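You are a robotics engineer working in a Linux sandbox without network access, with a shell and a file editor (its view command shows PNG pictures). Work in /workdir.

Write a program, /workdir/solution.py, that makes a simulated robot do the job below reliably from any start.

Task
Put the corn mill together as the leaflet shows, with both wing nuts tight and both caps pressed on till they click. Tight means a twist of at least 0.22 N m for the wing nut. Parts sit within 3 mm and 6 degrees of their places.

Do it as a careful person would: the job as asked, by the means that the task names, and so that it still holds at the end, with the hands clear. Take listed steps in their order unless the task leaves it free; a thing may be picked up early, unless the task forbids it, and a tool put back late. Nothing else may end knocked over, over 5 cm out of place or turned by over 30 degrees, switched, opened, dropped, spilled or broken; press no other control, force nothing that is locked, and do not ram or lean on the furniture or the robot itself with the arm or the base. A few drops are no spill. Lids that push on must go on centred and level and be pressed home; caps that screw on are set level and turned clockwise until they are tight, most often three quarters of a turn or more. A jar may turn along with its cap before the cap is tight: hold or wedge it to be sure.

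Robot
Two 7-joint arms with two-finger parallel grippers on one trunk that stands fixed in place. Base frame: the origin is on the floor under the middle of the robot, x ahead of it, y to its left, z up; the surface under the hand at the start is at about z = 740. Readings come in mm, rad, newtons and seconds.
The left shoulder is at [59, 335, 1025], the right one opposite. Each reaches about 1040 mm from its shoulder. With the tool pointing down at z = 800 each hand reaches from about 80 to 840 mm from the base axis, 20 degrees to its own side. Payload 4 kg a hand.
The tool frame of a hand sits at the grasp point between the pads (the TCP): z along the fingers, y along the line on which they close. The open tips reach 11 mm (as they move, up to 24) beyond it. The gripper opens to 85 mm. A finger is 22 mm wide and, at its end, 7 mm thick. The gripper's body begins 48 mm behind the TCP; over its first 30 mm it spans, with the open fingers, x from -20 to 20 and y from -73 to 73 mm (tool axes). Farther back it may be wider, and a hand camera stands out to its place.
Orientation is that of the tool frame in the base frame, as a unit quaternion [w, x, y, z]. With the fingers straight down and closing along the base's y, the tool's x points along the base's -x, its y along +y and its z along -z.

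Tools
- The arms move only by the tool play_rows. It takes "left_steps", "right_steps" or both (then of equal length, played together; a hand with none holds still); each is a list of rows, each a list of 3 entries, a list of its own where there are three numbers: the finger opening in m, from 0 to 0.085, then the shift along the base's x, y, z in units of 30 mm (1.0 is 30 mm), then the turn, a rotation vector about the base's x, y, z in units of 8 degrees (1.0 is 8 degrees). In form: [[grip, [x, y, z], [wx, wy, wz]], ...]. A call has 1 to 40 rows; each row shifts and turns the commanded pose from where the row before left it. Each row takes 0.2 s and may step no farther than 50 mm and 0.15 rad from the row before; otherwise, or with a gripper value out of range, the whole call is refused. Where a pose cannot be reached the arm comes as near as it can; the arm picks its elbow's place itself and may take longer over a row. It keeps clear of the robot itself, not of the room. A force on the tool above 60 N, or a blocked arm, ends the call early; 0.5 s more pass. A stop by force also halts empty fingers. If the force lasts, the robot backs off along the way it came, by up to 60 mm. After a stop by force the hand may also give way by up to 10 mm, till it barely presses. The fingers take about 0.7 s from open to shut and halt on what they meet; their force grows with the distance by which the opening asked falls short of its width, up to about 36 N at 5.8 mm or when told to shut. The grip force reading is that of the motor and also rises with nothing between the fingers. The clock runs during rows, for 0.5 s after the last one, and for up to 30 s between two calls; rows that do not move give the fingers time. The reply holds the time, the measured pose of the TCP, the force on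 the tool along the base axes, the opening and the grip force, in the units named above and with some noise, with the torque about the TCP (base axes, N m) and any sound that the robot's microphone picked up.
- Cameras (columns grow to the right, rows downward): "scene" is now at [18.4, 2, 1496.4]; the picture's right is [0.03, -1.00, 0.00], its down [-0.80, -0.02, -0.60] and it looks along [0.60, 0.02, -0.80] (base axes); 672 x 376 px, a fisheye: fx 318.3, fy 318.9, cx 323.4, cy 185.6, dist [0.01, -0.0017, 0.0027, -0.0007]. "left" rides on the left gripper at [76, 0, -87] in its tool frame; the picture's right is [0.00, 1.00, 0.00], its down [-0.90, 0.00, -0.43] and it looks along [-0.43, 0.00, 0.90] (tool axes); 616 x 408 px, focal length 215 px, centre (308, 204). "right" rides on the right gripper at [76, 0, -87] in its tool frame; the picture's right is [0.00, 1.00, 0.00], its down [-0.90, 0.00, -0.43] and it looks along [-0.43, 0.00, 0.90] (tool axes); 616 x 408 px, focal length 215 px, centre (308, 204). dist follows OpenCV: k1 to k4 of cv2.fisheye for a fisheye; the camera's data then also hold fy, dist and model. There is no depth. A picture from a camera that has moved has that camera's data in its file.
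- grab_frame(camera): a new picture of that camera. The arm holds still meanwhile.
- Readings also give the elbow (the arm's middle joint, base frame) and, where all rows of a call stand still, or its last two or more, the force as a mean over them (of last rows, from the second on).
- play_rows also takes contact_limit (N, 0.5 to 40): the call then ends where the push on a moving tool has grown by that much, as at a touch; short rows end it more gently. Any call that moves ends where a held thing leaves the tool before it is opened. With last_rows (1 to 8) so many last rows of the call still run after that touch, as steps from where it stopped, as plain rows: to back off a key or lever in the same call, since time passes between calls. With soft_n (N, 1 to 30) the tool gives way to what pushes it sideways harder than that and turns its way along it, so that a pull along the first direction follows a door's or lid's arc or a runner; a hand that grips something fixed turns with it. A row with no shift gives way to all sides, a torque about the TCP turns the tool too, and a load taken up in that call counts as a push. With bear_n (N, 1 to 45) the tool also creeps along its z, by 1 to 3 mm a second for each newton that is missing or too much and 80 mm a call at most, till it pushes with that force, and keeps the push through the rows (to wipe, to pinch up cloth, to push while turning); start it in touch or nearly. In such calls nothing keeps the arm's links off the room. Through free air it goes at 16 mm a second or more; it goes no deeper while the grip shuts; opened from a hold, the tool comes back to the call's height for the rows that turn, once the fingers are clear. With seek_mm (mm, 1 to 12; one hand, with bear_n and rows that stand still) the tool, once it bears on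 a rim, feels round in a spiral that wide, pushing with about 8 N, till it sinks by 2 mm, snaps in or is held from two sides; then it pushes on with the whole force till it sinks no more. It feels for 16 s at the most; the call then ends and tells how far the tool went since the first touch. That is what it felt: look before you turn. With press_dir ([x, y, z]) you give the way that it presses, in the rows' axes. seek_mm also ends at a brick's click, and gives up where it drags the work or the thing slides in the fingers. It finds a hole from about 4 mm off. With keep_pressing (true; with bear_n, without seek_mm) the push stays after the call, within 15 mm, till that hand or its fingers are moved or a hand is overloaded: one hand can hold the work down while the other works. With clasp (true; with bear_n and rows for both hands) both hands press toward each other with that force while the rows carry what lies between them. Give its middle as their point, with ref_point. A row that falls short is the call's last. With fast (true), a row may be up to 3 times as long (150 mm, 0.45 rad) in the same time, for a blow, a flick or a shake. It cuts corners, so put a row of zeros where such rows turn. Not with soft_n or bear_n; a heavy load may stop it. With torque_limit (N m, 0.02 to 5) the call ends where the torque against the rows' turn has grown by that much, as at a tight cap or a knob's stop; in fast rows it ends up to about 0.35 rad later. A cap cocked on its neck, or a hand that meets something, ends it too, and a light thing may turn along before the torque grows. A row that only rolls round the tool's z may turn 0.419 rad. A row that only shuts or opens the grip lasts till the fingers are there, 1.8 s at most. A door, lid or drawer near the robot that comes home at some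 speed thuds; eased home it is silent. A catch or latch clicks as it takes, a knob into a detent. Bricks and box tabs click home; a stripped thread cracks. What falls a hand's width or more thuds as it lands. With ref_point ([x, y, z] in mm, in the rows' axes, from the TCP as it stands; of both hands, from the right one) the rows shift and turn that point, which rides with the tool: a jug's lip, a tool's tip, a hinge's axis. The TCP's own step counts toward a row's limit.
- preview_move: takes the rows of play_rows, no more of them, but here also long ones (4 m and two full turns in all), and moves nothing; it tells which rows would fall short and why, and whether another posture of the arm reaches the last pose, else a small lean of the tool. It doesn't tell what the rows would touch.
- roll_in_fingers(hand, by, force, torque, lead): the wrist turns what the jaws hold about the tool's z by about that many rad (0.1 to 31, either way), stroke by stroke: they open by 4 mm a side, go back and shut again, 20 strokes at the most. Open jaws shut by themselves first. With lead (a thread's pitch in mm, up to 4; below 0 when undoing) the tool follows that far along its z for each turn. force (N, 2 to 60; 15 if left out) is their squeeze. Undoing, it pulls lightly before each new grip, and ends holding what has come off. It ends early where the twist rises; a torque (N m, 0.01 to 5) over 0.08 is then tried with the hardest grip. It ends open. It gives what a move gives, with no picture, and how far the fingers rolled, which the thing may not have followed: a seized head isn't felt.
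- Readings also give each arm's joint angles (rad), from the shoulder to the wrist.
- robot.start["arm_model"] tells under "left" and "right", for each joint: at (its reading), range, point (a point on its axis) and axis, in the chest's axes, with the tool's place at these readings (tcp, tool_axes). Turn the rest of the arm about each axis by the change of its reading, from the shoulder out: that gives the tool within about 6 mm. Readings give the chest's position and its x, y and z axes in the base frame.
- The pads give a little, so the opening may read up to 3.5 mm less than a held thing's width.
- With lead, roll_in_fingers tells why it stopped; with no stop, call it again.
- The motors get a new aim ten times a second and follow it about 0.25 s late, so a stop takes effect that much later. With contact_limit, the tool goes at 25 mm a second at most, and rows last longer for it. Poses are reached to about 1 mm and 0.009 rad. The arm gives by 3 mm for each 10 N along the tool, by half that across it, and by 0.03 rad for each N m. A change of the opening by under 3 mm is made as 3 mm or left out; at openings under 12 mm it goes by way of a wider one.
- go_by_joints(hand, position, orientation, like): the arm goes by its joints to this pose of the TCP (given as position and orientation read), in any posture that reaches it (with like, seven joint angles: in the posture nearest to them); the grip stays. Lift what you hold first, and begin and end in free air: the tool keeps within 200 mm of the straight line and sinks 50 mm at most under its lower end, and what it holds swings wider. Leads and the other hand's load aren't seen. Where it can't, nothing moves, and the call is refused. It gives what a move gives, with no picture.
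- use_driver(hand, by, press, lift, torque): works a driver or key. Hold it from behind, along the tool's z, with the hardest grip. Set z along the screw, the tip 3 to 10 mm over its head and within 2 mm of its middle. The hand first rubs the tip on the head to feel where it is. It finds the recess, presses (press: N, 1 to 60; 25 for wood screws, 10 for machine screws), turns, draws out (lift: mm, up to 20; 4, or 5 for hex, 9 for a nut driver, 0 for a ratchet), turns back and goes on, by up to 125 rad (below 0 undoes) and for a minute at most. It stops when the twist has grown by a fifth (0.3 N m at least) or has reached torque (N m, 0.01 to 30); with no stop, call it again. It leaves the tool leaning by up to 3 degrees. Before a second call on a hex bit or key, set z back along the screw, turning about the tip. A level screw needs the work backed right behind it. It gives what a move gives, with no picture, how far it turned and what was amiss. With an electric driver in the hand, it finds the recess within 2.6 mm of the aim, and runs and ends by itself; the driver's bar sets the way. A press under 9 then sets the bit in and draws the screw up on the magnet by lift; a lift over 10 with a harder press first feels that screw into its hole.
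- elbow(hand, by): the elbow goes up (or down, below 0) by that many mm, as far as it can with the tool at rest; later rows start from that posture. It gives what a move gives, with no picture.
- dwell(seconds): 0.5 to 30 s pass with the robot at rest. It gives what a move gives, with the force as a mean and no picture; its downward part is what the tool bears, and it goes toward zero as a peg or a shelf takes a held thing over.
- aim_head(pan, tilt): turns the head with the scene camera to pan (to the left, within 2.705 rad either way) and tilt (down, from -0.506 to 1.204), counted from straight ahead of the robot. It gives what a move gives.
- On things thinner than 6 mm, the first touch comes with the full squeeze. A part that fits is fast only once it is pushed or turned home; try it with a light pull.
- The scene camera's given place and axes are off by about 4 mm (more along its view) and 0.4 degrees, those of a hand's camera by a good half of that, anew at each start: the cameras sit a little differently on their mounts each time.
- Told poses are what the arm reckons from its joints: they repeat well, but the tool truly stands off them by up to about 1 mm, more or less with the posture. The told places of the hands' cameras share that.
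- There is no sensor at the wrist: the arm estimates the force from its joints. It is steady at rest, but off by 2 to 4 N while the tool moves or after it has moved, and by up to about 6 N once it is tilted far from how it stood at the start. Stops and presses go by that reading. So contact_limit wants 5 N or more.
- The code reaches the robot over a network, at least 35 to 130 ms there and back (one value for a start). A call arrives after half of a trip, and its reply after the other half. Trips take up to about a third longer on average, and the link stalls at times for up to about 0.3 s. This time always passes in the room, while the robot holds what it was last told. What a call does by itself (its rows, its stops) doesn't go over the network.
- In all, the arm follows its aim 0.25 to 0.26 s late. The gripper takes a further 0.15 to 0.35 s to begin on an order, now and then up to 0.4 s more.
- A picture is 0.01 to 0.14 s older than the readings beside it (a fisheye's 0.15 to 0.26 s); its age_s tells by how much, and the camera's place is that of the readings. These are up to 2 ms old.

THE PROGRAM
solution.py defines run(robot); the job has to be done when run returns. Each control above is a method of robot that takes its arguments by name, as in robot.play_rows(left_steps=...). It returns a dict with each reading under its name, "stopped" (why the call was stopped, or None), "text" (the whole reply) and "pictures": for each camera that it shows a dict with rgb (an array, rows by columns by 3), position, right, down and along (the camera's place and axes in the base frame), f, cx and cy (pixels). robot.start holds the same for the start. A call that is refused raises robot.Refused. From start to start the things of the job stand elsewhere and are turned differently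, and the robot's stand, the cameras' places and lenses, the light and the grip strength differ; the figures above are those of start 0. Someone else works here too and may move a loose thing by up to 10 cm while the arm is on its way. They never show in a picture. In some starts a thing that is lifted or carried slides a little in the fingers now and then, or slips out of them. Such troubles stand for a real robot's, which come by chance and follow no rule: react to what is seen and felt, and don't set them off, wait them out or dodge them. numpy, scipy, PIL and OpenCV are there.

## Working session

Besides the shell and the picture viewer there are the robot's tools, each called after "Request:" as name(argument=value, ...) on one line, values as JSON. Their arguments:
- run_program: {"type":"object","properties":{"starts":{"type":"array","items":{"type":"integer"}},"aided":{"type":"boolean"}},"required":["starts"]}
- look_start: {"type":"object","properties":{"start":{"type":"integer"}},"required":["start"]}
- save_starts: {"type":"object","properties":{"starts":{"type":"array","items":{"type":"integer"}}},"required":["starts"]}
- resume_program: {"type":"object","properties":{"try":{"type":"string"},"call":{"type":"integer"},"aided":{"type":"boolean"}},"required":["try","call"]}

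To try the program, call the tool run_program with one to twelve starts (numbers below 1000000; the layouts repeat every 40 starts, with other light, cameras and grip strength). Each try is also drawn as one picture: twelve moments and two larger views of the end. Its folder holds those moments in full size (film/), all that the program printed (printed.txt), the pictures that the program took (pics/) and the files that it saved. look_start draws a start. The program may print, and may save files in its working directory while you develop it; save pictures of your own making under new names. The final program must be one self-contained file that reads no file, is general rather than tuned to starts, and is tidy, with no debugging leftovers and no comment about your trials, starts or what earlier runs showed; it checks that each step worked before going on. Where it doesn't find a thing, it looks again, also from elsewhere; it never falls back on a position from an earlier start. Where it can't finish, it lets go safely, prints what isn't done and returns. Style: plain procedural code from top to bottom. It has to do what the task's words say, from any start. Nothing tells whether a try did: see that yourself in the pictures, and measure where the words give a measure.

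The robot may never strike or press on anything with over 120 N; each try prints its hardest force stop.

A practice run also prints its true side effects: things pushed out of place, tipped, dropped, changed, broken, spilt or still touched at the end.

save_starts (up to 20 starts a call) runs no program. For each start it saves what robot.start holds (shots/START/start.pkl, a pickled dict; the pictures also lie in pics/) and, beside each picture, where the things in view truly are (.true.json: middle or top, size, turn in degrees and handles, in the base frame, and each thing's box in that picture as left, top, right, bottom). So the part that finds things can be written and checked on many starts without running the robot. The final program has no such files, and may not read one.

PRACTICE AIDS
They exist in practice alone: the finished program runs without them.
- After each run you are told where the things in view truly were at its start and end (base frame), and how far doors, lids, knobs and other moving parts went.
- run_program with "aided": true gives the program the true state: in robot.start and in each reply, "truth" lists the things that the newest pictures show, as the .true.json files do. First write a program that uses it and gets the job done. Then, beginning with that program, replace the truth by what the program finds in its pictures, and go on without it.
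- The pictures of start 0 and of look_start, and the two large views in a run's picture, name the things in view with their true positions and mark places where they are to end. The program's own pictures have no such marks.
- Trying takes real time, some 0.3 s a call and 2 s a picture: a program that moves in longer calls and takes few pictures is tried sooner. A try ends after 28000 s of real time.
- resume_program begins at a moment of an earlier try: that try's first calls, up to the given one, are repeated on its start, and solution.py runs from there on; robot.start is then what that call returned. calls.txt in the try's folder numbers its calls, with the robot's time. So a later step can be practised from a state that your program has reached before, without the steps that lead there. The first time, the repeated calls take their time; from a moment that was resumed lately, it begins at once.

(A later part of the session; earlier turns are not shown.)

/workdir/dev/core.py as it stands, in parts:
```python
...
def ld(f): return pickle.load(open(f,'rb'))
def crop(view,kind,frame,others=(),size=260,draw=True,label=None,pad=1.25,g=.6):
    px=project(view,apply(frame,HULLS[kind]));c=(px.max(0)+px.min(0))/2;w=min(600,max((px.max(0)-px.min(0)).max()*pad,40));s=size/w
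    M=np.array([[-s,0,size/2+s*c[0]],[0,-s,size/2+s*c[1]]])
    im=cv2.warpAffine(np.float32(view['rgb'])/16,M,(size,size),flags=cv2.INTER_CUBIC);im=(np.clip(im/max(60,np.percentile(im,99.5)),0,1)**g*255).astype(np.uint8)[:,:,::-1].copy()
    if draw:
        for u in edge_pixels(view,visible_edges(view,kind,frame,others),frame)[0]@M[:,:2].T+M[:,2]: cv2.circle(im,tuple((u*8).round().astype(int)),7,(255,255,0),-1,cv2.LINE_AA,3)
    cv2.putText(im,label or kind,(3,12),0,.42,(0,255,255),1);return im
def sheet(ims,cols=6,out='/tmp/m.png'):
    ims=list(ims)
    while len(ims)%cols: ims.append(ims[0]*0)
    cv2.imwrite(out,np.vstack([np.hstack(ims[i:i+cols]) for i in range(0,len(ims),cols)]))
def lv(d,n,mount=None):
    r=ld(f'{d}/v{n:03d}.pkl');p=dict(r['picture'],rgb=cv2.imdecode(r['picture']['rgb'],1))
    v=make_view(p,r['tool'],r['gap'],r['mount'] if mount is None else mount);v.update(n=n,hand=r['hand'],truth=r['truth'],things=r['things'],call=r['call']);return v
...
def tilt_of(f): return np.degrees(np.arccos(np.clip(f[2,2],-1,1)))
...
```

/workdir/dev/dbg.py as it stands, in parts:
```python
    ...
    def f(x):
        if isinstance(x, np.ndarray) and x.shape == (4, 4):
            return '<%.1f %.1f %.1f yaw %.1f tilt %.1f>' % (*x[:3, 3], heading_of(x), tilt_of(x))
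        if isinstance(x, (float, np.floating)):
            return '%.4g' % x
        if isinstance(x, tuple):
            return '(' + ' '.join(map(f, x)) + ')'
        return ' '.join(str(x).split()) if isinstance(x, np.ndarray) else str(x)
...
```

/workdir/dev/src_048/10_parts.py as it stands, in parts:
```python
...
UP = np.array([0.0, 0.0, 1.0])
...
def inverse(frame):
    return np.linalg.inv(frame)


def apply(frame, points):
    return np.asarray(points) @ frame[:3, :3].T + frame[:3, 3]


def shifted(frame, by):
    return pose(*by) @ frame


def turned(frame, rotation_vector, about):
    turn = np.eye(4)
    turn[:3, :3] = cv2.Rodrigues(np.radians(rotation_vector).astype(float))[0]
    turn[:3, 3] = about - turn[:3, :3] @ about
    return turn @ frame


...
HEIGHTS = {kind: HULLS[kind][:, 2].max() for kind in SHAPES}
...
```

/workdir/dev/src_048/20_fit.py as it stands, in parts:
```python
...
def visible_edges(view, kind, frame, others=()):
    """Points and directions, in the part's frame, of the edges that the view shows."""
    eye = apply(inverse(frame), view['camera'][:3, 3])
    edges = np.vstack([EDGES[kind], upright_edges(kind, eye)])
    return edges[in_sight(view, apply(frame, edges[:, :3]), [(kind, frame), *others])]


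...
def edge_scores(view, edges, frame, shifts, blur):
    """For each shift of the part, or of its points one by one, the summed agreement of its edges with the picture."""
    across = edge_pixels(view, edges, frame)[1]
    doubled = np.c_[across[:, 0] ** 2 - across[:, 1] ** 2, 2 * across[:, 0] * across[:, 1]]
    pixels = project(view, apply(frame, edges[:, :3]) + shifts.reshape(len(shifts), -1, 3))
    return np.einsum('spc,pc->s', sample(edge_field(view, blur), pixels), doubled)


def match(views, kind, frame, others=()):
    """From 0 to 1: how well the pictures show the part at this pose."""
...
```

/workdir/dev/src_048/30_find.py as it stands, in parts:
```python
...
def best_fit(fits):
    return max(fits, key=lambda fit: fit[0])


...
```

```bash
cd /workdir/dev; cat src/70_fit_on.py
```

```text
# ---------------------------------------------------------------- fitting a part

# on: the part that guides it; x: where along that part; mouth and seat: heights over the
# base's foot at which its foot meets the guide and ends; key: between turns that fit.
Step = collections.namedtuple('Step', 'kind on x mouth seat key')
STEPS = [
    Step('pan', 'base', 0, 24, 16, 0),
    Step('bed stone', 'base', 0, 32, 24, 0),
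    Step('bush', 'bed stone', 0, 62, 50, 0),
    Step('spindle', 'bush', 0, 70, 48, 90),
    Step('runner stone', 'spindle', 0, 168, 48, 90),
    Step('worm', 'spindle', 0, 192, 88, 0),
    Step('hopper', 'runner stone', 0, 86, 72, 0),
    Step('tube', 'base', -POST_X, 165, 16, 0),
    Step('tube', 'base', POST_X, 165, 16, 0),
    Step('bridge', 'spindle', 0, 192, 138, 180),
    Step('bush', 'spindle', 0, 192, 136, 0),
    Step('washer', 'base', -POST_X, 165, 148.5, 0),
    Step('washer', 'base', POST_X, 165, 148.5, 0),
    Step('wing nut', 'base', -POST_X, 165, 157.2, 0),
    Step('wing nut', 'base', POST_X, 165, 157.2, 0),
    Step('crank', 'spindle', 0, 192, 160, 90),
    Step('black cap', 'spindle', 0, 192, 182, 0),
    Step('grip', 'crank', PIN_X, 236, 182, 0),
    Step('blue cap', 'crank', PIN_X, 236, 226, 0),
]


def fitted_things(job, *kinds):
    return [thing for thing in job['things'] if thing['fitted'] and thing['kind'] in kinds]


def guide_of(job, step):
    return min(fitted_things(job, step.on), key=lambda thing: thing['pose'][2, 3])


def on_loose_spindle(job, step):
    """Till its upper bush is in, the spindle can lean."""
    return step.on == 'spindle' and len(fitted_things(job, 'bush')) < 2


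def seat_pose(job, step, height):
    """The upright pose on the guide at a height over the base's foot.

    A part meets a leaning spindle at its tip, and then draws it upright.
    """
    guide, base = guide_of(job, step)['pose'] @ pose(step.x), job['base']['pose']
    place = apply(guide, (base[2, 3] + height - guide[2, 3]) * UP)
    if on_loose_spindle(job, step):
        share = np.interp(step.mouth - height, (17, 22), (1, 0))
        place = share * apply(guide, HEIGHTS['spindle'] * UP) + (1 - share) * base[:3, 3]
    turn = wrap(yaw_of(guide) - yaw_of(base), 90) if step.on == 'spindle' and HOLDS[step.kind].swing else 0
    return pose(*place[:2], base[2, 3] + height, yaw_of(base) + turn)


def hover_height(job, step):
    """The height over the base's foot at which the part is clear of all that is under it."""
    mill = [apply(thing['pose'], HULLS[thing['kind']]) for thing in fitted_things(job, *LOOKS)]
    seat = seat_pose(job, step, step.mouth)
    cloud = apply(inverse(seat), np.vstack(mill))
    cloud = cloud[(cloud[:, 2] > 0) & (length(cloud[:, :2]) < RADII[step.kind] + 6)]
    under = [point[2] for point in cloud if depth_within(point, step.kind, np.eye(4)) > -6]
    return step.mouth + max(under, default=0) + 20


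def carry_along(things, before, after):
    for thing in things:
        thing['pose'] = after @ inverse(before) @ thing['pose']


def measure_group(job, things, views, slack, followers=()):
    """Fits things that move as one, the first of them setting the axes, and moves followers along."""
    (kind, frame), *riders = [(thing['kind'], thing['pose']) for thing in things]
    fitted = refine(views, kind, frame, slack, known_things(job, *things), frame, riders=riders)
    note('   measured', kind, views[-1]['n'], apply(fitted, [PIN_X * (kind == 'crank'), 0, HEIGHTS[kind]]) - apply(frame, [PIN_X * (kind == 'crank'), 0, HEIGHTS[kind]]), fitted if kind == 'base' else inverse(job['base']['pose']) @ fitted, round(match(views, kind, fitted, known_things(job, *things)), 2))  # DBG
    carry_along(followers or things, frame, fitted)


def measure_base(job, views):
    measure_group(job, fitted_things(job, 'base', 'bridge'), views, [1, 1, 0, 0, 0, 0.3], fitted_things(job, *LOOKS))


def find_lean(job):
    """Looks at the loose spindle with an empty hand, and measures how it leans in its lower bush."""
    spindle, pivot = things_of(job, 'spindle')[0], 10
    views = look_round(job, apply(spindle['pose'], 115 * UP), 230)
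    measure_base(job, views)
    upright = pose(*job['base']['pose'][:2, 3], spindle['pose'][2, 3], yaw_of(spindle['pose']))
    line = np.arange(-0.25, 0.25, 0.004)
    slopes, scores = np.array(list(itertools.product(line, line, [0]))), 0
    for view in views:
        edges = visible_edges(view, 'spindle', upright, known_things(job, spindle))
        scores += edge_scores(view, edges, upright, slopes[:, None] * (edges[:, 2:3] - pivot), 0.8)
    spindle['pose'] = turned(upright, np.degrees(np.cross(UP, slopes[scores.argmax()])), apply(upright, pivot * UP))
    note('   lean', [view['n'] for view in views], slopes[scores.argmax()][:2] * 133, match(views, 'spindle', spindle['pose'], known_things(job, spindle)), match(views, 'spindle', upright, known_things(job, spindle)))  # DBG


def crank_group(job):
    return fitted_things(job, 'crank', 'grip', 'blue cap')


def measure_crank(job, views):
    measure_group(job, crank_group(job), views, [0.5, 0.5, 0.3, 0.7, 0.5, 1.5])


def find_crank(job):
    """Looks at the crank with an empty hand, and measures how it is turned."""
    group = crank_group(job)
    views = look_round(job, apply(group[0]['pose'], [26, 0, 25]), 260)
    measure_base(job, views)
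    frame = group[0]['pose']
    level = pose(*job['base']['pose'][:2, 3], frame[2, 3], yaw_of(frame))
    carry_along(group, frame, search(views, 'crank', level, 0, 1, range(-60, 61, 2), known_things(job, *group)))
    measure_crank(job, views)


def measure_mill(job, step, views):
    """Measures the mill, then the part of it that guides the next one."""
    guide = guide_of(job, step)
    measure_base(job, views)
    if step.on == 'crank':
        measure_crank(job, views)
    elif step.on == 'spindle':
        if not on_loose_spindle(job, step):
            measure_group(job, [guide], views, [0.1, 0.1, 0, 0.3, 0.3, 3])
    elif step.on != 'base':
        measure_group(job, [guide], views, [0.7, 0.7, 0, 0, 0, 0])
    elif step.x:
        post = guide['pose'] @ pose(step.x)
        frame = refine(views, 'post', post, [0.5, 0.5, 0, 0, 0, 0], known_things(job, guide), reaches=(2, 1.5, 1.5))
        note('   post', (frame - post)[:2, 3], round(match(views, 'post', frame, known_things(job, guide)), 2))  # DBG
        carry_along(fitted_things(job, *LOOKS), post, frame)


def mill_has_moved(job, hand, views):
    """If the views do not show the base in its place, looks for it from higher up."""
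    frame, others = job['base']['pose'], known_things(job, job['base'])
    if match(views, 'base', refine_resting(views, 'base', frame, others, 1), others) > 0.2:
        return False
    views = [view for yaws in ((180, 150, 210), (90, 60, 30)) for view in look_at(job, hand, frame[:3, 3], 520, yaws)]
    if not views:
        return True
    found = search(views, 'base', frame, 120, 4, range(-40, 41, 2), blur=1.6)
    found = refine_resting(views, 'base', found, [])
    note('   mill moved?', found, (found - frame)[:2, 3], match(views, 'base', found), match(views, 'base', frame))  # DBG
    if match(views, 'base', found) > match(views, 'base', frame) + 0.1:
        carry_along(fitted_things(job, *LOOKS), frame, found)
    return True


def follow_load(job, hand, view, floor=TABLE):
    """Checks that the part is still in the fingers, and if it has slid (down to floor at most) or tipped."""
    thing, tool = job['loads'][hand], view['tool']
    if not is_holding(job, hand, thing['hold']):
        lose_load(job, hand)
    kind, frame, views, others = thing['kind'], tool @ thing['held'], [dict(view, load=[])], known_things(job)
    most = np.clip(lowest(kind, frame) - floor + 1.5, 1, 16)
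    stayed, slid = (search(views, kind, frame, 0, 1, others=others, lifts=lifts, blur=0.5)
                    for lifts in (np.arange(-1, 1.1, 0.5), np.arange(6, -most, -0.5)))
    note('   load', view['n'], 'slide', (slid - frame)[2, 3], 'gain', round(match(views, kind, slid, others) - match(views, kind, stayed, others), 2), 'SLID' * int(match(views, kind, slid, others) > match(views, kind, stayed, others) + 0.17))  # DBG
    if match(views, kind, slid, others) > match(views, kind, stayed, others) + 0.17:
        thing['slid'] = max(thing['slid'] + frame[2, 3] - slid[2, 3], 0.0)
        frame = slid
    if RADII[kind] > 45 or kind in SLENDER and thing['hold'].along:
        slack, pads = [2, 0.2, 1, 3, 3, 2 * bool(LOOKS[kind].period)], pose(*apply(tool, [0, 0, 18]), yaw_of(tool))
        tipped = refine(views, kind, frame, slack, others, pads, (8, 7, 6, 5, 4, 3, 3, 2, 2))
        if match(views, kind, tipped, others) > match(views, kind, frame, others) + 0.1:
            note('   TIPPED', turn_between(frame, tipped), (tipped - frame)[:3, 3], match(views, kind, tipped, others), match(views, kind, frame, others))  # DBG
            frame = tipped
    thing['pose'], thing['held'] = frame, inverse(tool) @ frame


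def load_pose(job, hand):
    return tool_now(job, hand) @ job['loads'][hand]['held']


def load_height(job, hand):
    return load_pose(job, hand)[2, 3] - job['base']['pose'][2, 3]


def tool_for(job, hand, step, spin, height):
    """The tool's pose that has the held part on its guide at a height."""
    return seat_pose(job, step, height) @ pose(yaw=spin) @ inverse(job['loads'][hand]['held'])


def easiest_spin(job, hand, step):
    """The held part's turn against its seat that suits the hand best."""
    thing, seat = job['loads'][hand], seat_pose(job, step, step.seat)
    cloud = surroundings(job, thing, seat[:3, 3], seat[2, 3] + max(thing['hold'].low, 1))
    lift, costs = hover_height(job, step) - step.seat, spins_of(step.kind, step.key or 5)
    for spin in costs:
        tool = tool_for(job, hand, step, spin, step.seat)
        costs[spin] += seat_cost(job, hand, thing['hold'], tool, seat, lift, cloud)
        costs[spin] += abs(wrap(yaw_of(tool) - yaw_of(tool_now(job, hand)))) / 900
    if min(costs.values()) == np.inf:
        thing['misses'].append(yaw_of(thing['taken from'] @ inverse(thing['held'])))
        raise Trouble(f'the {step.kind} sits badly in the fingers')
    return min(costs, key=costs.get)


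def bring_over(job, hand, step):
    """Brings the part over its place and measures both; returns its turn against the seat's own."""
    for checked in (False, True):
        spin = easiest_spin(job, hand, step)
        tool, views = tool_for(job, hand, step, spin, hover_height(job, step)), []
        if step.on == 'crank':
            travel(job, hand, side_look(job, hand, tool, gap_now(job, hand), (75, -75)))
            views.append(photograph(job, hand))
        if not travel(job, hand, tool):
            raise Trouble('the hand did not get over the mill')
        views.append(photograph(job, hand))
        follow_load(job, hand, views[-1])
        if checked or not mill_has_moved(job, hand, views):
            measure_mill(job, step, views)
            return spin


def end_height(step):
    """A washer is let go early, since the finger tips stand out under it."""
    return step.seat + 7 * (step.kind == 'washer')


def is_down(job, hand, step):
    """A part that sinks past its seat has gone down beside its guide; a tube has nothing to catch on so low."""
    off = length((load_pose(job, hand) - seat_pose(job, step, step.seat))[:2, 3])
    least = step.seat - job['loads'][hand]['slid'] - (3.5 if step.kind == 'blue cap' else 7)
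    return least < load_height(job, hand) < end_height(step) + (14 if step.kind == 'tube' else 3) and off < 4.5


def lower(job, hand, step, spin, keep_aside=0):
    """Lowers the part along its guide till it bears on something, coming back to the guide's axis.

    A washer goes gently, since a hard push on its rim springs it out of the fingers.
    """
    end = end_height(step)
    pace, push = (0.5, 6) if step.kind == 'washer' else (3, 9)
    least = end - (9 if step.on == 'crank' else 5) - job['loads'][hand]['slid']
    for _ in range(4):
        start = load_height(job, hand)
        aside = (job['aims'][hand] - tool_for(job, hand, step, spin, start))[:3, 3] * [1, 1, 0]
        heights = np.r_[np.arange(start - pace, end + 4, -pace), np.arange(min(start - 1, end + 4), least, -1), least]
        path = [shifted(tool_for(job, hand, step, spin, height), aside * share)
                for height, share in zip(heights, np.linspace(1, keep_aside, len(heights)))]
        stopped = play(job, hand, rows_along([job['aims'][hand], *path], job['grip'][hand]), contact_limit=push)
        note('   lower', step.seat, '->', round(load_height(job, hand), 1), (load_pose(job, hand) - seat_pose(job, step, load_height(job, hand)))[:2, 3])  # DBG
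        if not stopped or is_down(job, hand, step) or load_height(job, hand) > start - 1.5:
            return


def peck(job, hand, step, spin):
    """Tries places round the aim, lifting between them, so that nothing is dragged along."""
    for angle in range(0, 360, 60):
        if not is_down(job, hand, step):
            rise(job, hand, step.mouth + 4 - load_height(job, hand))
            move(job, hand, shifted(tool_for(job, hand, step, spin, step.mouth + 4), 1.3 * pose(yaw=angle)[:3, 0]))
            lower(job, hand, step, spin, keep_aside=1)
    return is_down(job, hand, step)


def twist(job, hand, swing):
    """Turns the held part to and fro under a light push till its square drops in."""
    height, start = load_height(job, hand), yaw_of(job['aims'][hand])
    for end in np.repeat([swing, -swing, 0], 2):
        aim, middle = job['aims'][hand], load_pose(job, hand)[:3, 3]
        turn = wrap(start + end - yaw_of(aim))
        if abs(turn) > 2 and load_height(job, hand) > height - 4:
            turns = np.linspace(0, turn, min(int(abs(turn) / 2) + 2, 41))
            path = [turned(aim, part * UP, middle) for part in turns]
            bear(job, hand, 8, rows_along(path, job['grip'][hand]), torque_limit=0.3)
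    return wrap(yaw_of(job['aims'][hand]) - start)


def work_down(job, hand, step, spin):
    """Takes the part down its guide, feeling its way where it catches; tells if it got to its seat."""
    move(job, hand, tool_for(job, hand, step, spin, hover_height(job, step) - 14))
    catches, swing = 0, HOLDS[step.kind].swing
    while catches < 2:
        height = load_height(job, hand)
        lower(job, hand, step, spin)
        follow_load(job, hand, photograph(job, hand), job['base']['pose'][2, 3] + step.seat)
        if step.kind in ('washer', 'blue cap'):
            return peck(job, hand, step, spin)
        if not is_down(job, hand, step) and swing:
            spin += twist(job, hand, min(swing * (1 + 2 * catches), 50))
        if not is_down(job, hand, step):
            bear(job, hand, 10, seek_mm=4)
            note('   sought', round(load_height(job, hand), 1), (load_pose(job, hand) - seat_pose(job, step, load_height(job, hand)))[:2, 3])  # DBG
        if is_down(job, hand, step):
            return True
        catches += load_height(job, hand) > height - 3
    return False


def set_true(job, hand, step):
    """Brings a part that can still shift on its seat back to the mill's axis, and square with the base."""
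    frame, base = load_pose(job, hand), job['base']['pose']
    turn = wrap(yaw_of(base) - yaw_of(frame), step.key) if step.key else 0
    shift = (base - frame)[:3, 3] * [1, 1, 0] * (step.kind != 'crank')
    note('   true', shift[:2], turn)  # DBG
    if abs(turn) > 1.5 or length(shift) > 1.5:
        rise(job, hand, 2)
        glide(job, hand, shifted(turned(job['aims'][hand], turn * UP, frame[:3, 3]), shift), 6, contact_limit=15)
        descend(job, hand, shifted(job['aims'][hand], -2 * UP))


def slide_on(job, hand, step):
    """Threads the held part on its guide and takes it down to its seat; a firm guide is tried twice."""
    for _ in range(1 if on_loose_spindle(job, step) else 2):
        if work_down(job, hand, step, bring_over(job, hand, step)):
            if step.kind in ('runner stone', 'worm', 'hopper', 'crank'):
                set_true(job, hand, step)
            return
        rise(job, hand, hover_height(job, step) - load_height(job, hand), 6)
    raise Trouble(f'the {step.kind} does not go down')


def is_on_seat(job, hand, step, thing):
    """Measures the mill with its new part; if that does not show from above, looks from the sides."""
    over = job['aims'][hand]
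    for offsets in ((), (80,), (-80,)):
        if offsets:
            travel(job, hand, side_look(job, hand, over, gap_now(job, hand), offsets))
        views, others = [photograph(job, hand)], known_things(job, thing)
        measure_mill(job, step, views)
        if step.kind != 'bridge':
            lean = 1.0 * (step.kind == 'spindle')
            measure_group(job, [thing], views, [0.7, 0.7, 0, lean, lean, 2 * bool(LOOKS[step.kind].period)])
        frame = search(views, step.kind, thing['pose'], 1, 1, others=others, lifts=range(-2, 3), blur=0.5)
        note('   home', views[0]['n'], likeness(views, step.kind, frame, others))  # DBG
        if likeness(views, step.kind, frame, others) > 0.35:
            return True
    return False


def count_as_fitted(job, step, thing):
    """Gives a part the pose of its seat; a loose spindle stands as the part on it does."""
    guide = guide_of(job, step)
    frame = pose(*seat_pose(job, step, step.seat)[:3, 3], yaw_of(thing['pose']))
    if step.on == 'crank':
        frame[:3, :3] = guide['pose'][:3, :3]
    if on_loose_spindle(job, step):
        driver = frame if step.kind == 'runner stone' else guide['pose']
        guide['pose'] = pose(*frame[:2, 3], guide['pose'][2, 3], yaw_of(driver))
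    thing['pose'], thing['fitted'] = frame, True


def has_fallen_home(thing):
    """If a part that slipped out of the fingers is seen to sit on its seat."""
    if thing['pose'] is None:
        return False
    kind, off = thing['kind'], (thing['pose'] - thing['seat'])[:3, 3]
    aside, high, lean = (2, 2, 2.5) if RADII[kind] > 45 else (3, 5, 12)
    return length(off[:2]) < aside and abs(off[2]) < high and thing['pose'][2, 2] > np.cos(np.radians(lean))


def leave_on_seat(job, hand, step):
    """Lets the part go and sees that it is home."""
    thing = job['loads'][hand]
    count_as_fitted(job, step, thing)
    let_go(job, hand, 25)
    if not is_on_seat(job, hand, step, thing):
        lose_sight(thing)
        raise Trouble(f'the {step.kind} is not on its seat')
    rise(job, hand, max(hover_height(job, step) - step.seat - 25, 10), 25)
```

```bash
cd /workdir/dev; cat src/80_fasten.py src/90_job.py; ls /workdir/runs | tail -14
```

```text
# ---------------------------------------------------------------- nuts, crank and caps

NUT_HOME, NUT_STROKES = 149.6, 11
FORK_GAP, WING_GAP, WEIGHT_GAP = 19.5, 44.0, 33.5
STROKE = 194.0


def easiest_slant(job, point):
    """The hand and the least outward lean, as a rotation vector, that can roll over point."""
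    for lean, hand in itertools.product(range(0, 22, 2), hands_in_turn(job)):
        arm = job['arms'][hand]
        outward = unit((point - arm['shoulder']) * [1, 1, 0])
        slant = lean * np.cross(outward, UP)
        yaw = np.degrees(np.arctan2(outward[1], outward[0])) + 180
        if strain(arm, turned(tool_pose(point + 25 * UP, yaw), slant, point)) < 1.5:
            return hand, slant, yaw
    raise Trouble('no hand reaches over the mill')


def roll(job, hand, by, sink=0.0, **options):
    """Rolls the tool round its own axis, clockwise from above if by is over 0."""
    start = job['aims'][hand]
    shares = np.linspace(0, 1, int(abs(by) / 6.6) + 2)
    path = [shifted(start @ pose(yaw=by * share), -sink * share * UP) for share in shares]
    return play(job, hand, rows_along(path, job['grip'][hand]), **options)


def twist_reading(job, hand):
    play(job, hand, still_rows(job['grip'][hand], 3))
    return job['reply'][hand + '_torque'][2]


def tighten(job, hand):
    """Tells the twist that the nut has borne: the torque in the grip less that out of it."""
    set_grip(job, hand, FORK_GAP + 10)
    free = twist_reading(job, hand)
    set_grip(job, hand, 0.0)
    for _ in range(8):
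        loaded = twist_reading(job, hand)
        note('      twist', round(loaded - free, 2), gap_now(job, hand))  # DBG
        if loaded - free > 0.36:
            break
        roll(job, hand, 1.5)
    else:
        loaded = twist_reading(job, hand)
    set_grip(job, hand, FORK_GAP + 10)
    return loaded - twist_reading(job, hand)


def measure_nut(job, hand, nut):
    """Measures a nut's turn and height on its post; tells its height over the base's foot."""
    views, others = [photograph(job, hand)], known_things(job, nut)
    home = pose(*nut['pose'][:2, 3], job['base']['pose'][2, 3] + NUT_HOME)
    nut['pose'] = search(views, 'wing nut', home, 0, 1, range(0, 180, 4), others, np.arange(-1, 9.6, 0.5), 0.5)
    note('   nut', views[0]['n'], nut['pose'], round(match(views, 'wing nut', nut['pose'], others), 2))  # DBG
    return nut['pose'][2, 3] - job['base']['pose'][2, 3]


def screw_down(job, nut):
    """Drives a nut by its wings, half a turn at a time, with the fingers as a loose fork."""
    hand, slant, middle = easiest_slant(job, apply(nut['pose'], 13 * UP))
    use_hand(job, hand)
    yaw = middle + wrap(yaw_of(nut['pose']) - middle, 180)
    fork = tool_pose(apply(nut['pose'], (27 + 0.35 * length(slant)) * UP), yaw)
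    fork = turned(fork, slant, apply(nut['pose'], 13 * UP))
    if not travel(job, hand, shifted(fork, 22 * UP), WING_GAP):
        raise Trouble('the hand did not get over the wing nut')
    move(job, hand, fork, 4, contact_limit=9)
    left = yaw - middle + STROKE / 2
    for stroke in range(30):
        set_grip(job, hand, FORK_GAP)
        before, height = job['aims'][hand], nut['pose'][2, 3]
        if roll(job, hand, left, torque_limit=0.38):
            twist = tighten(job, hand)
            note('   TWIST', twist)  # DBG
            if twist > 0.28:
                set_grip(job, hand, WING_GAP)
                home = measure_nut(job, hand, nut) < NUT_HOME + 2.5 or stroke >= NUT_STROKES
                rise(job, hand, 35)
                if home:
                    return
                raise Trouble('a wing nut binds before it is down')
            left -= (-turn_between(before, job['aims'][hand])[2] + 20) % 360 - 20
            if left > 3:
                continue
        else:
            left = 0
        set_grip(job, hand, WING_GAP)
        roll(job, hand, -STROKE)
        left += STROKE
        measure_nut(job, hand, nut)
        move(job, hand, shifted(job['aims'][hand], (nut['pose'][2, 3] - height) * UP))
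    rise(job, hand, 35)
    raise Trouble('a wing nut does not get tight')


def swing_plan(job, turn):
    """The hand, and its poses, for leading the crank's counterweight through a turn."""
    crank = crank_group(job)[0]
    frame, hold = crank['pose'], Hold(WEIGHT_GAP, 24.5)
    places = [apply(frame @ pose(yaw=part), [WEIGHT_X, 0, 0]) for part in np.linspace(0, turn, int(abs(turn) / 2) + 3)]
    cloud, plans = surroundings(job, crank, frame[:3, 3], frame[2, 3] + hold.low), []
    for hand, half, skew, lean in itertools.product(SIDES, (0, 180), (0, 20, -20), LEANS):
        grasp = Grasp(hand, hold, yaw_of(frame) + turn / 2 + half + skew, lean, 0, 0)
        tools = [grasp_pose('crank', pose(*place), grasp) for place in places]
        cost = max(pose_cost(job, hand, tool, 25, [WEIGHT_GAP], cloud) for tool in (tools[0], tools[-1]))
        plans.append((cost + (lean / 22) ** 2 + abs(skew) / 5, hand, tools))
    return cheapest(plans)


def swing_crank(job):
    """Turns the crank to where the leaflet has it, with the fingers loose about its counterweight."""
    for _ in range(4):
        find_crank(job)
        frame = crank_group(job)[0]['pose']
        turn = np.clip(wrap(yaw_of(job['base']['pose']) - yaw_of(frame)), -95, 95)
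        note('   swing', turn)  # DBG
        if abs(turn) < 3:
            return
        cost, hand, tools = swing_plan(job, turn + 1.5 * np.sign(turn))
        if cost == np.inf:
            return
        use_hand(job, hand)
        if travel(job, hand, shifted(tools[0], 25 * UP), WEIGHT_GAP + 14) and not descend(job, hand, tools[0]):
            set_grip(job, hand, WEIGHT_GAP)
            play(job, hand, rows_along(tools, WEIGHT_GAP), contact_limit=20)
            set_grip(job, hand, WEIGHT_GAP + 14)
            weight = apply(tool_now(job, hand) @ inverse(tools[0]) @ frame, [WEIGHT_X, 0, 0])
            x, y, _ = apply(inverse(frame), weight) / WEIGHT_X
            carry_along(crank_group(job), frame, turned(frame, np.degrees(np.arctan2(y, x)) * UP, frame[:3, 3]))
        rise(job, hand, 55)


def clicks(job):
    """How many catches have been heard to take and not to let go again."""
    count = 0
    for sound in job['sounds']:
        count = max(count + (sound in ('snap', 'click')) - (sound == 'pop'), 0)
    return count


def press_on(job, top, most):
    """Presses on a point with the shut fingers, harder and harder till something clicks; tells the force."""
    hand, slant, yaw = easiest_slant(job, top)
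    use_hand(job, hand)
    yaw += np.clip(wrap(yaw_of(job['aims'][hand]) - yaw), -90, 90)
    tool = turned(tool_pose(top + (tip_reach(0) + 2) * UP, yaw), slant, top)
    if not travel(job, hand, shifted(tool, 12 * UP)):
        raise Trouble('the hand did not get over the crank')
    set_grip(job, hand, 0.0)
    heard = len(job['sounds'])
    move(job, hand, shifted(tool, -6 * UP), 2, contact_limit=8)
    for force in range(10, most + 1, 5):
        bear(job, hand, force, still_rows(0, 6))
        note('   pressed', force, (tool_now(job, hand) - tool)[:3, 3])  # DBG
        if {'snap', 'click'} & set(job['sounds'][heard:]):
            break
    rise(job, hand, 25, 3)
    set_grip(job, hand, 60.0)
    return force


def press_cap(job, cap, most):
    return press_on(job, apply(cap['pose'], HEIGHTS[cap['kind']] * UP), most)


def snap_on(job, cap):
    """Presses a cap home; a push on the crank's pin may lever the cap on its hub loose again."""
    caps = fitted_things(job, *CAPS)
    cap['force'] = press_cap(job, cap, 15 if clicks(job) >= len(caps) else 45)
    for other in caps:
        if other is not cap and 'pop' in job['sounds']:
            press_cap(job, other, min(other['force'] + 5, 45))
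    if clicks(job) < len(caps):
        raise Trouble(f"the {cap['kind']} does not click")


def level_crank(job):
    """Presses lightly on the counterweight if the push on its pin has left the crank drooping."""
    for force in (10, 15):
        crank = crank_group(job)[0]
        if apply(crank['pose'], [PIN_X, 0, 0])[2] < crank['seat'][2, 3] - 1.8:
            press_on(job, apply(crank['pose'], [WEIGHT_X, 0, 34]), force)
            swing_crank(job)
    if clicks(job) < len(CAPS):
        raise Trouble('a cap has come loose again')


# ---------------------------------------------------------------- the job

MOST_MISHAPS = 5


def plan_fitting(job, thing, step):
    """The cost and grasp for bringing a part to its seat; most fallen parts have to be laid out first."""
    lying, flat = is_lying(thing['pose']), not is_raised(step.kind, thing['pose'])
    if lying and step.kind in (*SMALL, 'crank') or flat and step.kind == 'washer':
        return np.inf, None
    seat, lift = seat_pose(job, step, step.seat), hover_height(job, step) - step.seat
    return plan_turning(job, thing, seat, spins_of(step.kind, step.key), lift)[:2]


def fetch(job, step):
    """Picks up a loose part for the step; tells which and with which hand, or with None if it has fallen home."""
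    loose = [thing for thing in things_of(job, step.kind) if not thing['fitted']]
    for _ in range(14):
        for thing in loose:
            thing['seat'] = seat_pose(job, step, step.seat)
            unseen = all(other['pose'] is None for other in loose)
            if thing['pose'] is None and (unseen or thing['last place'] is not None):
                seek_again(job, thing)
            if has_fallen_home(thing):
                return thing, None
        plans = [(*plan_fitting(job, thing, step), thing) for thing in loose if thing['pose'] is not None]
        _, grasp, thing = cheapest([plan for plan in plans if plan[2]['last place'] is not None] or plans)
        if grasp is None:
            rearrange(job, thing)
        elif pick(job, thing, grasp):
            return thing, grasp.hand
    raise Trouble(f'the {step.kind} could not be picked up')


def put_back(job, hand):
    """Sets the held part down: a small one in the open, else where it was taken from."""
    thing = job['loads'][hand]
    kind, goals = thing['kind'], [thing['taken from']]
    if kind in SMALL and not is_lying(goals[0]):
        goals = [pose(*spot, yaw) for spot in free_spots(job, kind) for yaw in range(0, 360, 30)] or goals
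    costs = [seat_cost(job, hand, thing['hold'], goal @ inverse(thing['held']), goal, 40,
                       surroundings(job, thing, goal[:3, 3], MAT + 1)) for goal in goals]
    set_down(job, hand, goals[np.argmin(costs)] if min(costs) < np.inf else thing['taken from'])


def empty_hands(job):
    for hand in SIDES:
        if job['loads'][hand]:
            put_back(job, hand)


def place_part(job, step):
    """Brings the step's part to its seat."""
    if step.kind == 'pan':
        clear_round_mill(job)
    elif step.kind == CAPS[0]:
        job['sounds'] = []
    elif step.on == 'crank':
        find_crank(job)
    elif on_loose_spindle(job, step):
        find_lean(job)
    thing, hand = fetch(job, step)
    checkpoint(job, step)  # DBG
    if hand:
        slide_on(job, hand, step)
        leave_on_seat(job, hand, step)
    else:
        count_as_fitted(job, step, thing)
    job['placed'].append(thing)


def check_last_part(job):
    """After a mishap in fastening a part, sees whether it is still on its seat."""
    thing = job['placed'][-1]
    kind, scene = thing['kind'], scene_of(job, thing)
    views = views_of(job, middle_of(kind, thing['pose']), 180)
    bare = [without_known(view, scene) for view in views]
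    note('   last part', [view['n'] for view in views], *fit_on_guide(views, bare, kind, shifted(thing['pose'], -8 * UP), scene[2:]))  # DBG
    if views and fit_on_guide(views, bare, kind, shifted(thing['pose'], -8 * UP), scene[2:])[0] < FAIR - 0.1:
        lose_sight(job['placed'].pop())


def do_step(job):
    """Does the next step, or what is left of it."""
    step = STEPS[job['done']]
    empty_hands(job)
    checkpoint(job, step)  # DBG
    if len(job['placed']) > job['done'] and step.kind != 'crank':
        check_last_part(job)
    if len(job['placed']) == job['done']:
        place_part(job, step)
    if step.kind == 'wing nut':
        screw_down(job, job['placed'][-1])
    elif step.kind in CAPS:
        snap_on(job, job['placed'][-1])
    if step.kind in ('crank', 'blue cap'):
        swing_crank(job)
    if step.kind == 'blue cap':
        level_crank(job)
    job['done'] += 1


def assemble(job):
    """Goes through the steps, with new tries after a mishap."""
    mishaps = collections.Counter()
    while job['done'] < len(STEPS):
        try:
            do_step(job)
        except Trouble as trouble:
            note('TROUBLE', trouble, photograph(job, job['at work'])['n'])  # DBG
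            mishaps[job['done']] += 1
            if mishaps[job['done']] > MOST_MISHAPS:
                raise
            print(f'Trying again: {trouble}.')


def clear_hands(job):
    """Sets down what is still held and takes both hands away from the work."""
    try:
        empty_hands(job)
        for hand in SIDES:
            if job['arms'][hand]['rest'] is not None:
                park(job, hand)
    except (Trouble, job['robot'].Refused) as trouble:
        print(f'The hands are not clear: {trouble}.')


def run(robot):
    job = new_job(robot)
    try:
        survey(job)
        assemble(job)
        print('The mill is together, both wing nuts are tight and both caps have clicked.')
    except (Trouble, robot.Refused) as trouble:
        print(f"Stopped: {trouble}. Not done: {', '.join(step.kind for step in STEPS[job['done']:])}.")
    clear_hands(job)
046_start25
047_start25
048_start160
048_start161
048_start163
048_start164
048_start165
048_start166
048_start167
048_start168
048_start169
048_start171
048_start172
048_start181
```

```bash
cd /workdir/dev; cat sl; cat st; W=170 ./sl /workdir/runs/048_start165 'spindle' 5; grep -n "STEP\|^==\|^--" /workdir/runs/048_start165/printed.txt | head
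```

```text
#!/bin/bash
# sl RUN 'start pattern' lines
awk "/$2/{p=1} p" /workdir/runs/$1/log.txt | grep -v "inf None\|try \|askew\|measured\|on guide${X:+\|$X}" | sed 's/; the commanded.*//; s/stopped in row \([0-9]*\) ([a-z]* hand): the /STOP\1 /; s/ on the tool changed by.*//; s/ tilt 0.0//g' | cut -c1-${W:-150} | head -${3:-40}
#!/bin/bash
# st RUN STEP [lines] : log of one step
/workdir/dev/lg $1 | awk -v s=$2 '/^== step/{on=($3==s||$3==s"h")} on' | head -${3:-30} | cut -c1-${W:-150}awk: fatal: cannot open file `/workdir/runs//workdir/runs/048_start165/log.txt' for reading: No such file or directory
```

```bash
cd /workdir/dev; X='plan \|sight' W=150 ./sl 048_start165 '== step 3' 60
```

```text
== step 3 spindle call 113 t 205.6
    #120 223.9 r cont=9 [632.5 -70.6 889.5] yaw 93.1 F [-1.3 0.7 1.8] Tz 0.1 gap 26.7 | 
   gripped spindle 41 7.2 moved [-0.93 0.77 -0. ] held [ 23.09 -0.16 137.58] 0.5
== step 3h spindle call 123 t 227.2
   load 42 slide -9 gain 0.08 
    #128 240.9 r cont=9 [583.7 99.6 960. ] yaw -0.1 F [0.4 0.3 1.3] Tz -0.05 gap 6 | STOP6 force
   lower 48 -> 70.5 [0.85 0.2 ]
    #129 242.4 r cont=9 [583.7 100.6 959.7] yaw -0.1 F [-1.3 0.8 1.8] Tz -0.06 gap 6 | STOP4 force
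   lower 48 -> 70.2 [0.85 0.92]
   load 43 slide -8 gain 0.03 
    #131 259.7 r bear=10 seek=4 [584.5 100.3 959.2] yaw -1.2 F [-2.3 -1. 8.3] Tz 0.01 gap 6 | the right tool went since the first touch: [0.2, 0.4, -0
   sought 69.7 [1.1 1.68]
    #132 261.1 r cont=9 [584.9 100.6 959.2] yaw 0.7 F [-2. -1.7 1.6] Tz -0.04 gap 6 | STOP4 force
   lower 48 -> 69.7 [0.94 0.76]
   load 44 slide -7 gain 0.02 
    #134 278.4 r bear=10 seek=4 [584.6 101.8 958.4] yaw 0.1 F [-1.1 -1.6 6.9] Tz 0.02 gap 6 | the right tool went since the first touch: [0.0, 0.7, -0
   sought 68.9 [0.63 1.24]
    #135 279.9 r cont=9 [585. 102.1 958.4] yaw 0.6 F [-1.2 -0.3 1.9] Tz -0.05 gap 6 | STOP5 force
   lower 48 -> 68.9 [2.15 3.13]
   load 45 slide -7.5 gain 0.12 
    #137 297.2 r bear=10 seek=4 [586.3 101.1 957.1] yaw -0.2 F [-0.9 -0.2 8.2] Tz -0.08 gap 6 | the right tool went since the first touch: [1.0, -1.1,
   sought 67.6 [3.72 2.56]
   load 46 slide -5 gain 0.07 
    #142 303.1 r cont=9 [583.9 99.6 957.6] yaw -0.1 F [-0.2 -0.5 1.6] Tz -0.11 gap 6 | STOP7 force
   lower 48 -> 68.1 [ 0.72 -0.02]
    #143 304.6 r cont=9 [584. 99.5 957.5] yaw 0.0 F [-1.3 0.3 1.2] Tz -0.14 gap 6 | STOP5 force
   lower 48 -> 68 [1.38 0.69]
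   load 47 slide -7 gain 0.13 
    #145 321.9 r bear=10 seek=4 [586.3 102.7 956.1] yaw -0.1 F [ 1.5 -0.3 7.2] Tz 0.04 gap 6 | the right tool went since the first touch: [2.8, 3.2, -
   sought 66.6 [3.96 3.63]
    #146 323.4 r cont=9 [587.2 103.2 955.7] yaw 0.2 F [-0.6 0. 1.2] Tz 0 gap 6 | STOP4 force
   lower 48 -> 66.2 [3.74 4.07]
   load 48 slide -7 gain 0.09 
    #148 340.7 r bear=10 seek=4 [585.6 103.6 955.1] yaw 0.2 F [ 1. -0.9 8.9] Tz 0 gap 6 | the right tool went since the first touch: [-1.2, -0.9, -0.9
   sought 65.6 [2.14 4.47]
    #149 342.2 r cont=9 [584.5 104.4 954.6] yaw 0.2 F [ 0.4 -0.1 0.2] Tz -0.02 gap 6 | STOP4 force
   lower 48 -> 65.1 [1.04 5.83]
   load 49 slide -5.5 gain 0.06 
    #151 359.5 r bear=10 seek=4 [585. 104.1 953.9] yaw 0.3 F [-0.1 -1. 7.4] Tz 0.07 gap 5.7 | the right tool went since the first touch: [0.1, 0.0, -0
   sought 64.4 [1.27 4.95]
TROUBLE the spindle does not go down 50
   load 51 slide 3.5 gain 0.01 
    #157 374.6 r cont=9 [633.3 -71.6 905.4] yaw 93.5 F [-0.4 0.4 0.9] Tz 0.02 gap 5.7 | STOP10 force
    #158 391.8 r bear=8 seek=4 [630.9 -72.8 905. ] yaw 93.1 F [ 1. -0.5 7.2] Tz 0.01 gap 6 | the right tool went since the first touch: [-3.0, -0.7, -
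== step 3 spindle call 160 t 394.9
   seek spindle [632.54 -70.78 750. ] [53, 54, 55] (0.8664 <629.4 68.6 756.8 yaw 3.0 tilt 90.7>)
      closer [56, 57, 58] 0.8909 <634.2 73.1 756.5 yaw 0.6 tilt 90.5> 0.8909 <634.2 73.1 756.5 yaw 0.6 tilt 90.5>
    #191 496.1 l cont=9 [636.3 -23.1 775.8] yaw -84.9 F [-0.7 -0.8 2.4] Tz 0.06 gap 17.7 | 
   gripped spindle 65 9.6 moved [-0.43 -0.05 -1.05] held [95.2 -1.15 34.74] 0.24
   load 66 slide 5 gain 0.03 
    #199 513.7 l cont=9 [583.5 424.7 775.7] yaw 90.2 F [-0.4 -0.6 0.2] Tz 0.2 gap 9.6 | 
   seek spindle [584.22 397.55 750. ] [68, 69, 70] (0.7273 <581.7 512.0 755.5 yaw 1.0 tilt 89.5>)
      closer [71, 72, 73] 1.073 <582.5 512.0 756.9 yaw 0.7 tilt 90.7> 1.073 <582.5 512.0 756.9 yaw 0.7 tilt 90.7>
    #224 592.3 l cont=9 [583.4 450.4 775.8] yaw -89.5 F [-0.3 -1.3 0.6] Tz 0.1 gap 30.3 | 
   gripped spindle 76 9.9 moved [ 0.36 -0.22 0.18] held [61.45 0.53 18.21] 0.28
   load 77 slide 2 gain -0 
    #230 600.5 l cont=9 [623.5 328.1 776.3] yaw -90.2 F [-1.2 -0.9 4.7] Tz 0.11 gap 9.9 | 
    #238 610.6 l cont=9 [623.4 325.5 774.3] yaw -90.2 F [-0.2 0. -1.8] Tz 0.11 gap 29.7 | 
   gripped spindle 80 9.9 moved [-0.17 -0.25 -0.41] held [61.55 0.56 15.78] 0.38
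   load 81 slide 0.5 gain 0 
```

```bash
cd /workdir/dev; sed -n 1,140p src/60_pick.py
```

```text
# ---------------------------------------------------------------- choosing a grasp

LEANS = (0, 10, -10, 20, -20, 30, -30, 38, -38)
STEEP_LEANS = (*LEANS, 25, 45, -45, -52, -59, -65)

# width: between the pads; low: of the finger tips over the part's foot; rim: how far from
# the axis a wall is gripped; yaws: the ways of gripping it, against its own yaw; skew:
# how far off these the pads still meet its hub; swing: how far it may have to be turned
# either way till its square fits; along: how far from its foot a fallen part is gripped,
# with low counted from what it lies on; give: how much closer the pads may come; x: where
# on a long part.
Hold = collections.namedtuple('Hold', 'width low rim yaws skew swing along leans give x',
                              defaults=(0, tuple(range(0, 360, 15)), 0, 0, 0, LEANS, 2.5, 0))
HOLDS = {
    'pan': Hold(3.2, 12, rim=74.5),
    'bed stone': Hold(26, 25.5, swing=50),
    'bush': Hold(22, 13),
    'spindle': Hold(6.9, 113.5, yaws=(0, 90, 180, 270)),
    'runner stone': Hold(55, 25.5, yaws=tuple(range(0, 360, 6)), swing=12),
    'worm': Hold(22, 8),
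    'hopper': Hold(4.5, 45, rim=50.5),
    'tube': Hold(18, 96),
    'bridge': Hold(32, 0, yaws=(0, 180)),
    'washer': Hold(16, -5, yaws=(0, 180), leans=LEANS[:5], give=3),
    'wing nut': Hold(16.8, 2, yaws=(0, 180), skew=18),
    'crank': Hold(22, 5, yaws=(0, 180), skew=14, swing=10),
    'black cap': Hold(20.8, 3),
    'grip': Hold(24, 20),
    'blue cap': Hold(14.4, 3),
}
WING_TIPS = [Hold(37, 6, yaws=(90, 270)), Hold(37, 11.2, yaws=(90, 270), leans=LEANS[:3])]
SELF_RIGHTING = ('wing nut', *CAPS)
FLAT_WASHER = Hold(16, -0.5, leans=(12, -12, 22, -22, 30, -30), give=3)
LEANING_WASHER = Hold(16, 0.3, yaws=(90, 270), along=0.8, leans=LEANS[:5], give=3)
COUNTERWEIGHT = Hold(31.5, 2.5, yaws=(90, 270), along=37, leans=(25, 30, 38, 45, -45, -52, -59), x=WEIGHT_X)
FALLEN_GRIPS = {'wing nut': (37, 16), 'bush': (22, 17), 'worm': (22, 18), 'grip': (24, 28), 'tube': (18, 104),
                'spindle': (9.8, 62), 'crank': (22, -1), 'black cap': (20.8, 13), 'blue cap': (14.4, 12)}
# These only serve to lay a part out in the open.
SPARE_GRIPS, SPARE_LEANS = {'tube': (61, 25), 'spindle': (100, 81, 45, 9)}, (0, 10, -10, 20, -20, -30, -38)

# yaw: against the part's own; side: picks a bowl's wall, or an edge of the pads; gap: on the way in.
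Grasp = collections.namedtuple('Grasp', 'hand hold yaw lean side gap')


def is_raised(kind, frame):
    """If it is a washer that lies on a rail, where the finger tips can reach under it."""
    return kind == 'washer' and abs(lowest(kind, frame) - MAT - LOOKS[kind].raised) < 3.5


def holds_of(kind, frame):
    """The holds that suit a part as it rests, the best first."""
    if kind == 'crank' and abs(frame[2, 2]) < 0.8:
        return [COUNTERWEIGHT]
    if is_lying(frame) and kind in FALLEN_GRIPS:
        width, along = FALLEN_GRIPS[kind]
        across = Hold(width, 1, yaws=(90, 270), along=along, leans=STEEP_LEANS)
        if kind in SLENDER:
            return [across, *(across._replace(along=along, leans=SPARE_LEANS) for along in SPARE_GRIPS[kind])]
        by_ends = Hold(HEIGHTS[kind], 1, yaws=(0, 180), along=HEIGHTS[kind] / 2, give=9 if kind == 'wing nut' else 2.5)
        return [across, by_ends] if kind in SMALL and abs(frame[2, 2]) < 0.5 else [across]
    if kind == 'washer' and not is_raised(kind, frame):
        return [FLAT_WASHER if frame[2, 2] > 0.96 else LEANING_WASHER]
    return [HOLDS[kind], *WING_TIPS] if kind == 'wing nut' else [HOLDS[kind]]


def sides_of(kind, hold, lean):
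    """A bowl is gripped by either wall, a small part also near an edge of the pads."""
    if hold.rim:
        return 1, -1
    if hold in (FLAT_WASHER, LEANING_WASHER):
        return (0, 1.2, -1.2) if hold.along else (1.75 * np.sign(lean) - lean / 39,)
    if kind not in (*SMALL, 'tube') or abs(lean) > 20:
        return 0,
    return (0, 1, -1, 1.6, -1.6) if hold.along and kind != 'wing nut' else (0, 1, -1)


def floor_of(kind, frame, hold):
    return lowest(kind, frame) if hold.along else frame[2, 3]


def hover_of(kind, frame, hold):
    """How far over its grasp the hand is clear of the part."""
    high = np.ptp(apply(frame, HULLS[kind])[:, 2]) if hold.along else HEIGHTS[kind]
    return min(high - hold.low + 14, hold.width + 20 if kind in SLENDER and hold.along else 58)


def grasp_pose(kind, frame, grasp, back=0.0):
    """The tool's pose for gripping a part that rests at frame, or that far back on its way in."""
    hold, yaw, lean = grasp.hold, heading_of(frame) + grasp.yaw, np.radians(grasp.lean)
    height = hold.low + 6 * np.cos(lean) + 11 * abs(np.sin(lean))
    if hold.along:
        x, y, z = apply(frame, [hold.x, 0, hold.along])
        pads = pose(x, y, max(lowest(kind, frame) + height, z - 4), yaw)
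    else:
        ahead, _, upward = apply(pose(yaw=-yaw), frame[:3, 2])
        pads = pose(*apply(frame, height * UP), yaw, np.degrees(np.arctan2(ahead, upward)))
    aside = [0, grasp.side * hold.rim, back] if hold.rim else [6 * grasp.side or 3.6 * np.sign(lean), 0, 0]
    tool = pads @ tool_pose(aside, 0, grasp.lean) @ pose(z=6 - tip_reach(hold.width))
    return tool if hold.rim else shifted(tool, back * UP)


def grasps_of(job, thing):
    """All ways to grip a part, each with a cost of its own, the cheapest first."""
    kind, frame, ways = thing['kind'], thing['pose'], []
    own, (x, y, upward) = heading_of(frame), frame[:3, 2]
    usual = np.degrees(np.arctan2(y, x)) if upward < 0.995 else yaw_of(job['mat']) + 90
    for rank, hold in enumerate(holds_of(kind, frame)):
        first = 0 if LOOKS[kind].period or hold.along or is_lying(frame) else usual - own
        for hand, yaw, skew in itertools.product(SIDES, hold.yaws, {-hold.skew, 0, hold.skew}):
            yaw += first + skew
            cost = 3 * rank + 0.4 * (hand != job['at work']) + abs(skew) / 10
            cost += 0 if hold.along else 10 * abs(frame[:3, 2] @ pose(yaw=own + yaw)[:3, 1])
            cost += sum(3 * (abs(wrap(own + yaw - missed, period)) < 40)
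                        for missed in thing['misses'] for period in (180, 360))
            for lean, margin in itertools.product(hold.leans, (20, 8)):
                more = (lean / 22) ** 2 + 20 / margin + 3 * (kind == 'spindle' and lean < 0)
                ways += [(cost + more + 2 * abs(side), Grasp(hand, hold, yaw, lean, side, hold.width + margin))
                         for side in sides_of(kind, hold, lean)]
    return sorted(ways)


def leaflet_cloud(job):
    """Points on the slope behind the mat where the leaflet may lean."""
    along, high = np.mgrid[-400:400:20, 0:280:20].reshape(2, -1)
    return apply(job['mat'], np.c_[along, 125 + 0.55 * high, high])


def surroundings(job, thing, place, level):
    """The points of the mat and of the other things that are near a place and over a level.

    A leaning spindle counts as upright, since a part that is threaded on it draws it so.
    """
    things = [(kind, pose(*frame[:3, 3], yaw_of(frame)) if kind == 'spindle' and not is_lying(frame) else frame)
              for kind, frame in known_things(job, thing)]
    cloud = np.vstack([apply(job['mat'], MAT_CLOUD), *(apply(frame, HULLS[kind]) for kind, frame in things)])
    return cloud[(cloud[:, 2] > level) & (length(cloud[:, :2] - place[:2]) < 340)]
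```

```bash
cd /workdir/dev; cat > a_.py <<'E'
from core import *
def hanging_pose(view, frame, others):
    fits, line, pivot = [], np.arange(-0.15, 0.151, 0.01), HEIGHTS['spindle'] - 4
    slopes = np.array(list(itertools.product(line, line, [0])))
    for slide in range(0, 30, 2):
        trial = shifted(frame, -slide * UP)
        edges = visible_edges(view, 'spindle', trial, others)
        scores = edge_scores(view, edges, trial, slopes[:, None] * (edges[:, 2:3] - pivot), 0.8)
        trial = turned(trial, np.degrees(np.cross(UP, slopes[scores.argmax()])), apply(trial, pivot * UP))
        fits.append((match([view], 'spindle', trial, others), trial))
    print([round(float(f[0]),2) for f in fits])
    return best_fit(fits)[1]
d='/workdir/runs/048_start165'; ims=[]
t=[t for t in ld(f'{d}/v042.pkl')['things'] if t['kind']=='spindle'][0]
for n in (41,42,43,45,46,51):
    v=lv(d,n); f=hanging_pose(v,v['tool']@t['held'],[]); print(f[:3,3],tilt_of(f), (inverse(v['tool'])@f)[:3,2:].T.round(2))
    ims.append(crop(v,'spindle',f,size=300,pad=1.3))
sheet(ims,3)
E
python3 a_.py; grep -n "spindle" src/10_parts.py
```

```text
[0.57, 0.47, 0.44, 0.46, 0.48, 0.48, 0.48, 0.48, 0.49, 0.49, 0.49, 0.51, 0.52, 0.47, 0.45]
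[632.37 -68.   750.03] 1.146888124236051 [[ -0.15   0.    -0.99]
 [ 20.34  -0.31 138.04]]
[0.23, 0.24, 0.29, 0.27, 0.27, 0.28, 0.27, 0.29, 0.29, 0.33, 0.33, 0.37, 0.41, 0.41, 0.38]
[584.18  83.04 816.91] 6.178685796936252 [[ -0.18   0.11  -0.98]
 [ 28.51 -15.54 160.13]]
[0.19, 0.22, 0.23, 0.25, 0.27, 0.29, 0.29, 0.31, 0.3, 0.32, 0.33, 0.39, 0.4, 0.4, 0.36]
[581.2   79.34 797.86] 8.826304563004681 [[ -0.2    0.15  -0.97]
 [ 31.12 -20.97 158.88]]
[0.22, 0.23, 0.25, 0.26, 0.29, 0.29, 0.29, 0.29, 0.33, 0.35, 0.4, 0.41, 0.36, 0.36, 0.37]
[571.39  84.33 798.81] 9.476107472060884 [[ -0.28   0.13  -0.95]
 [ 41.86 -18.12 154.57]]
[0.26, 0.28, 0.28, 0.31, 0.32, 0.34, 0.3, 0.36, 0.34, 0.37, 0.38, 0.44, 0.44, 0.42, 0.4]
[584.41  96.12 816.83] 1.2401392036361814 [[ -0.17   0.02  -0.98]
 [ 27.24  -2.91 161.19]]
[0.41, 0.4, 0.38, 0.43, 0.41, 0.42, 0.43, 0.42, 0.45, 0.48, 0.47, 0.46, 0.43, 0.46, 0.47]
[632.25 -85.91 772.04] 5.908314370941027 [[ -0.27  -0.01  -0.96]
 [ 39.73   0.59 152.22]]
132:    'spindle': [rod(4.9, 0, 110), block(12, 12, 20, 37.5), block(7, 7, 110, 132.5),
```

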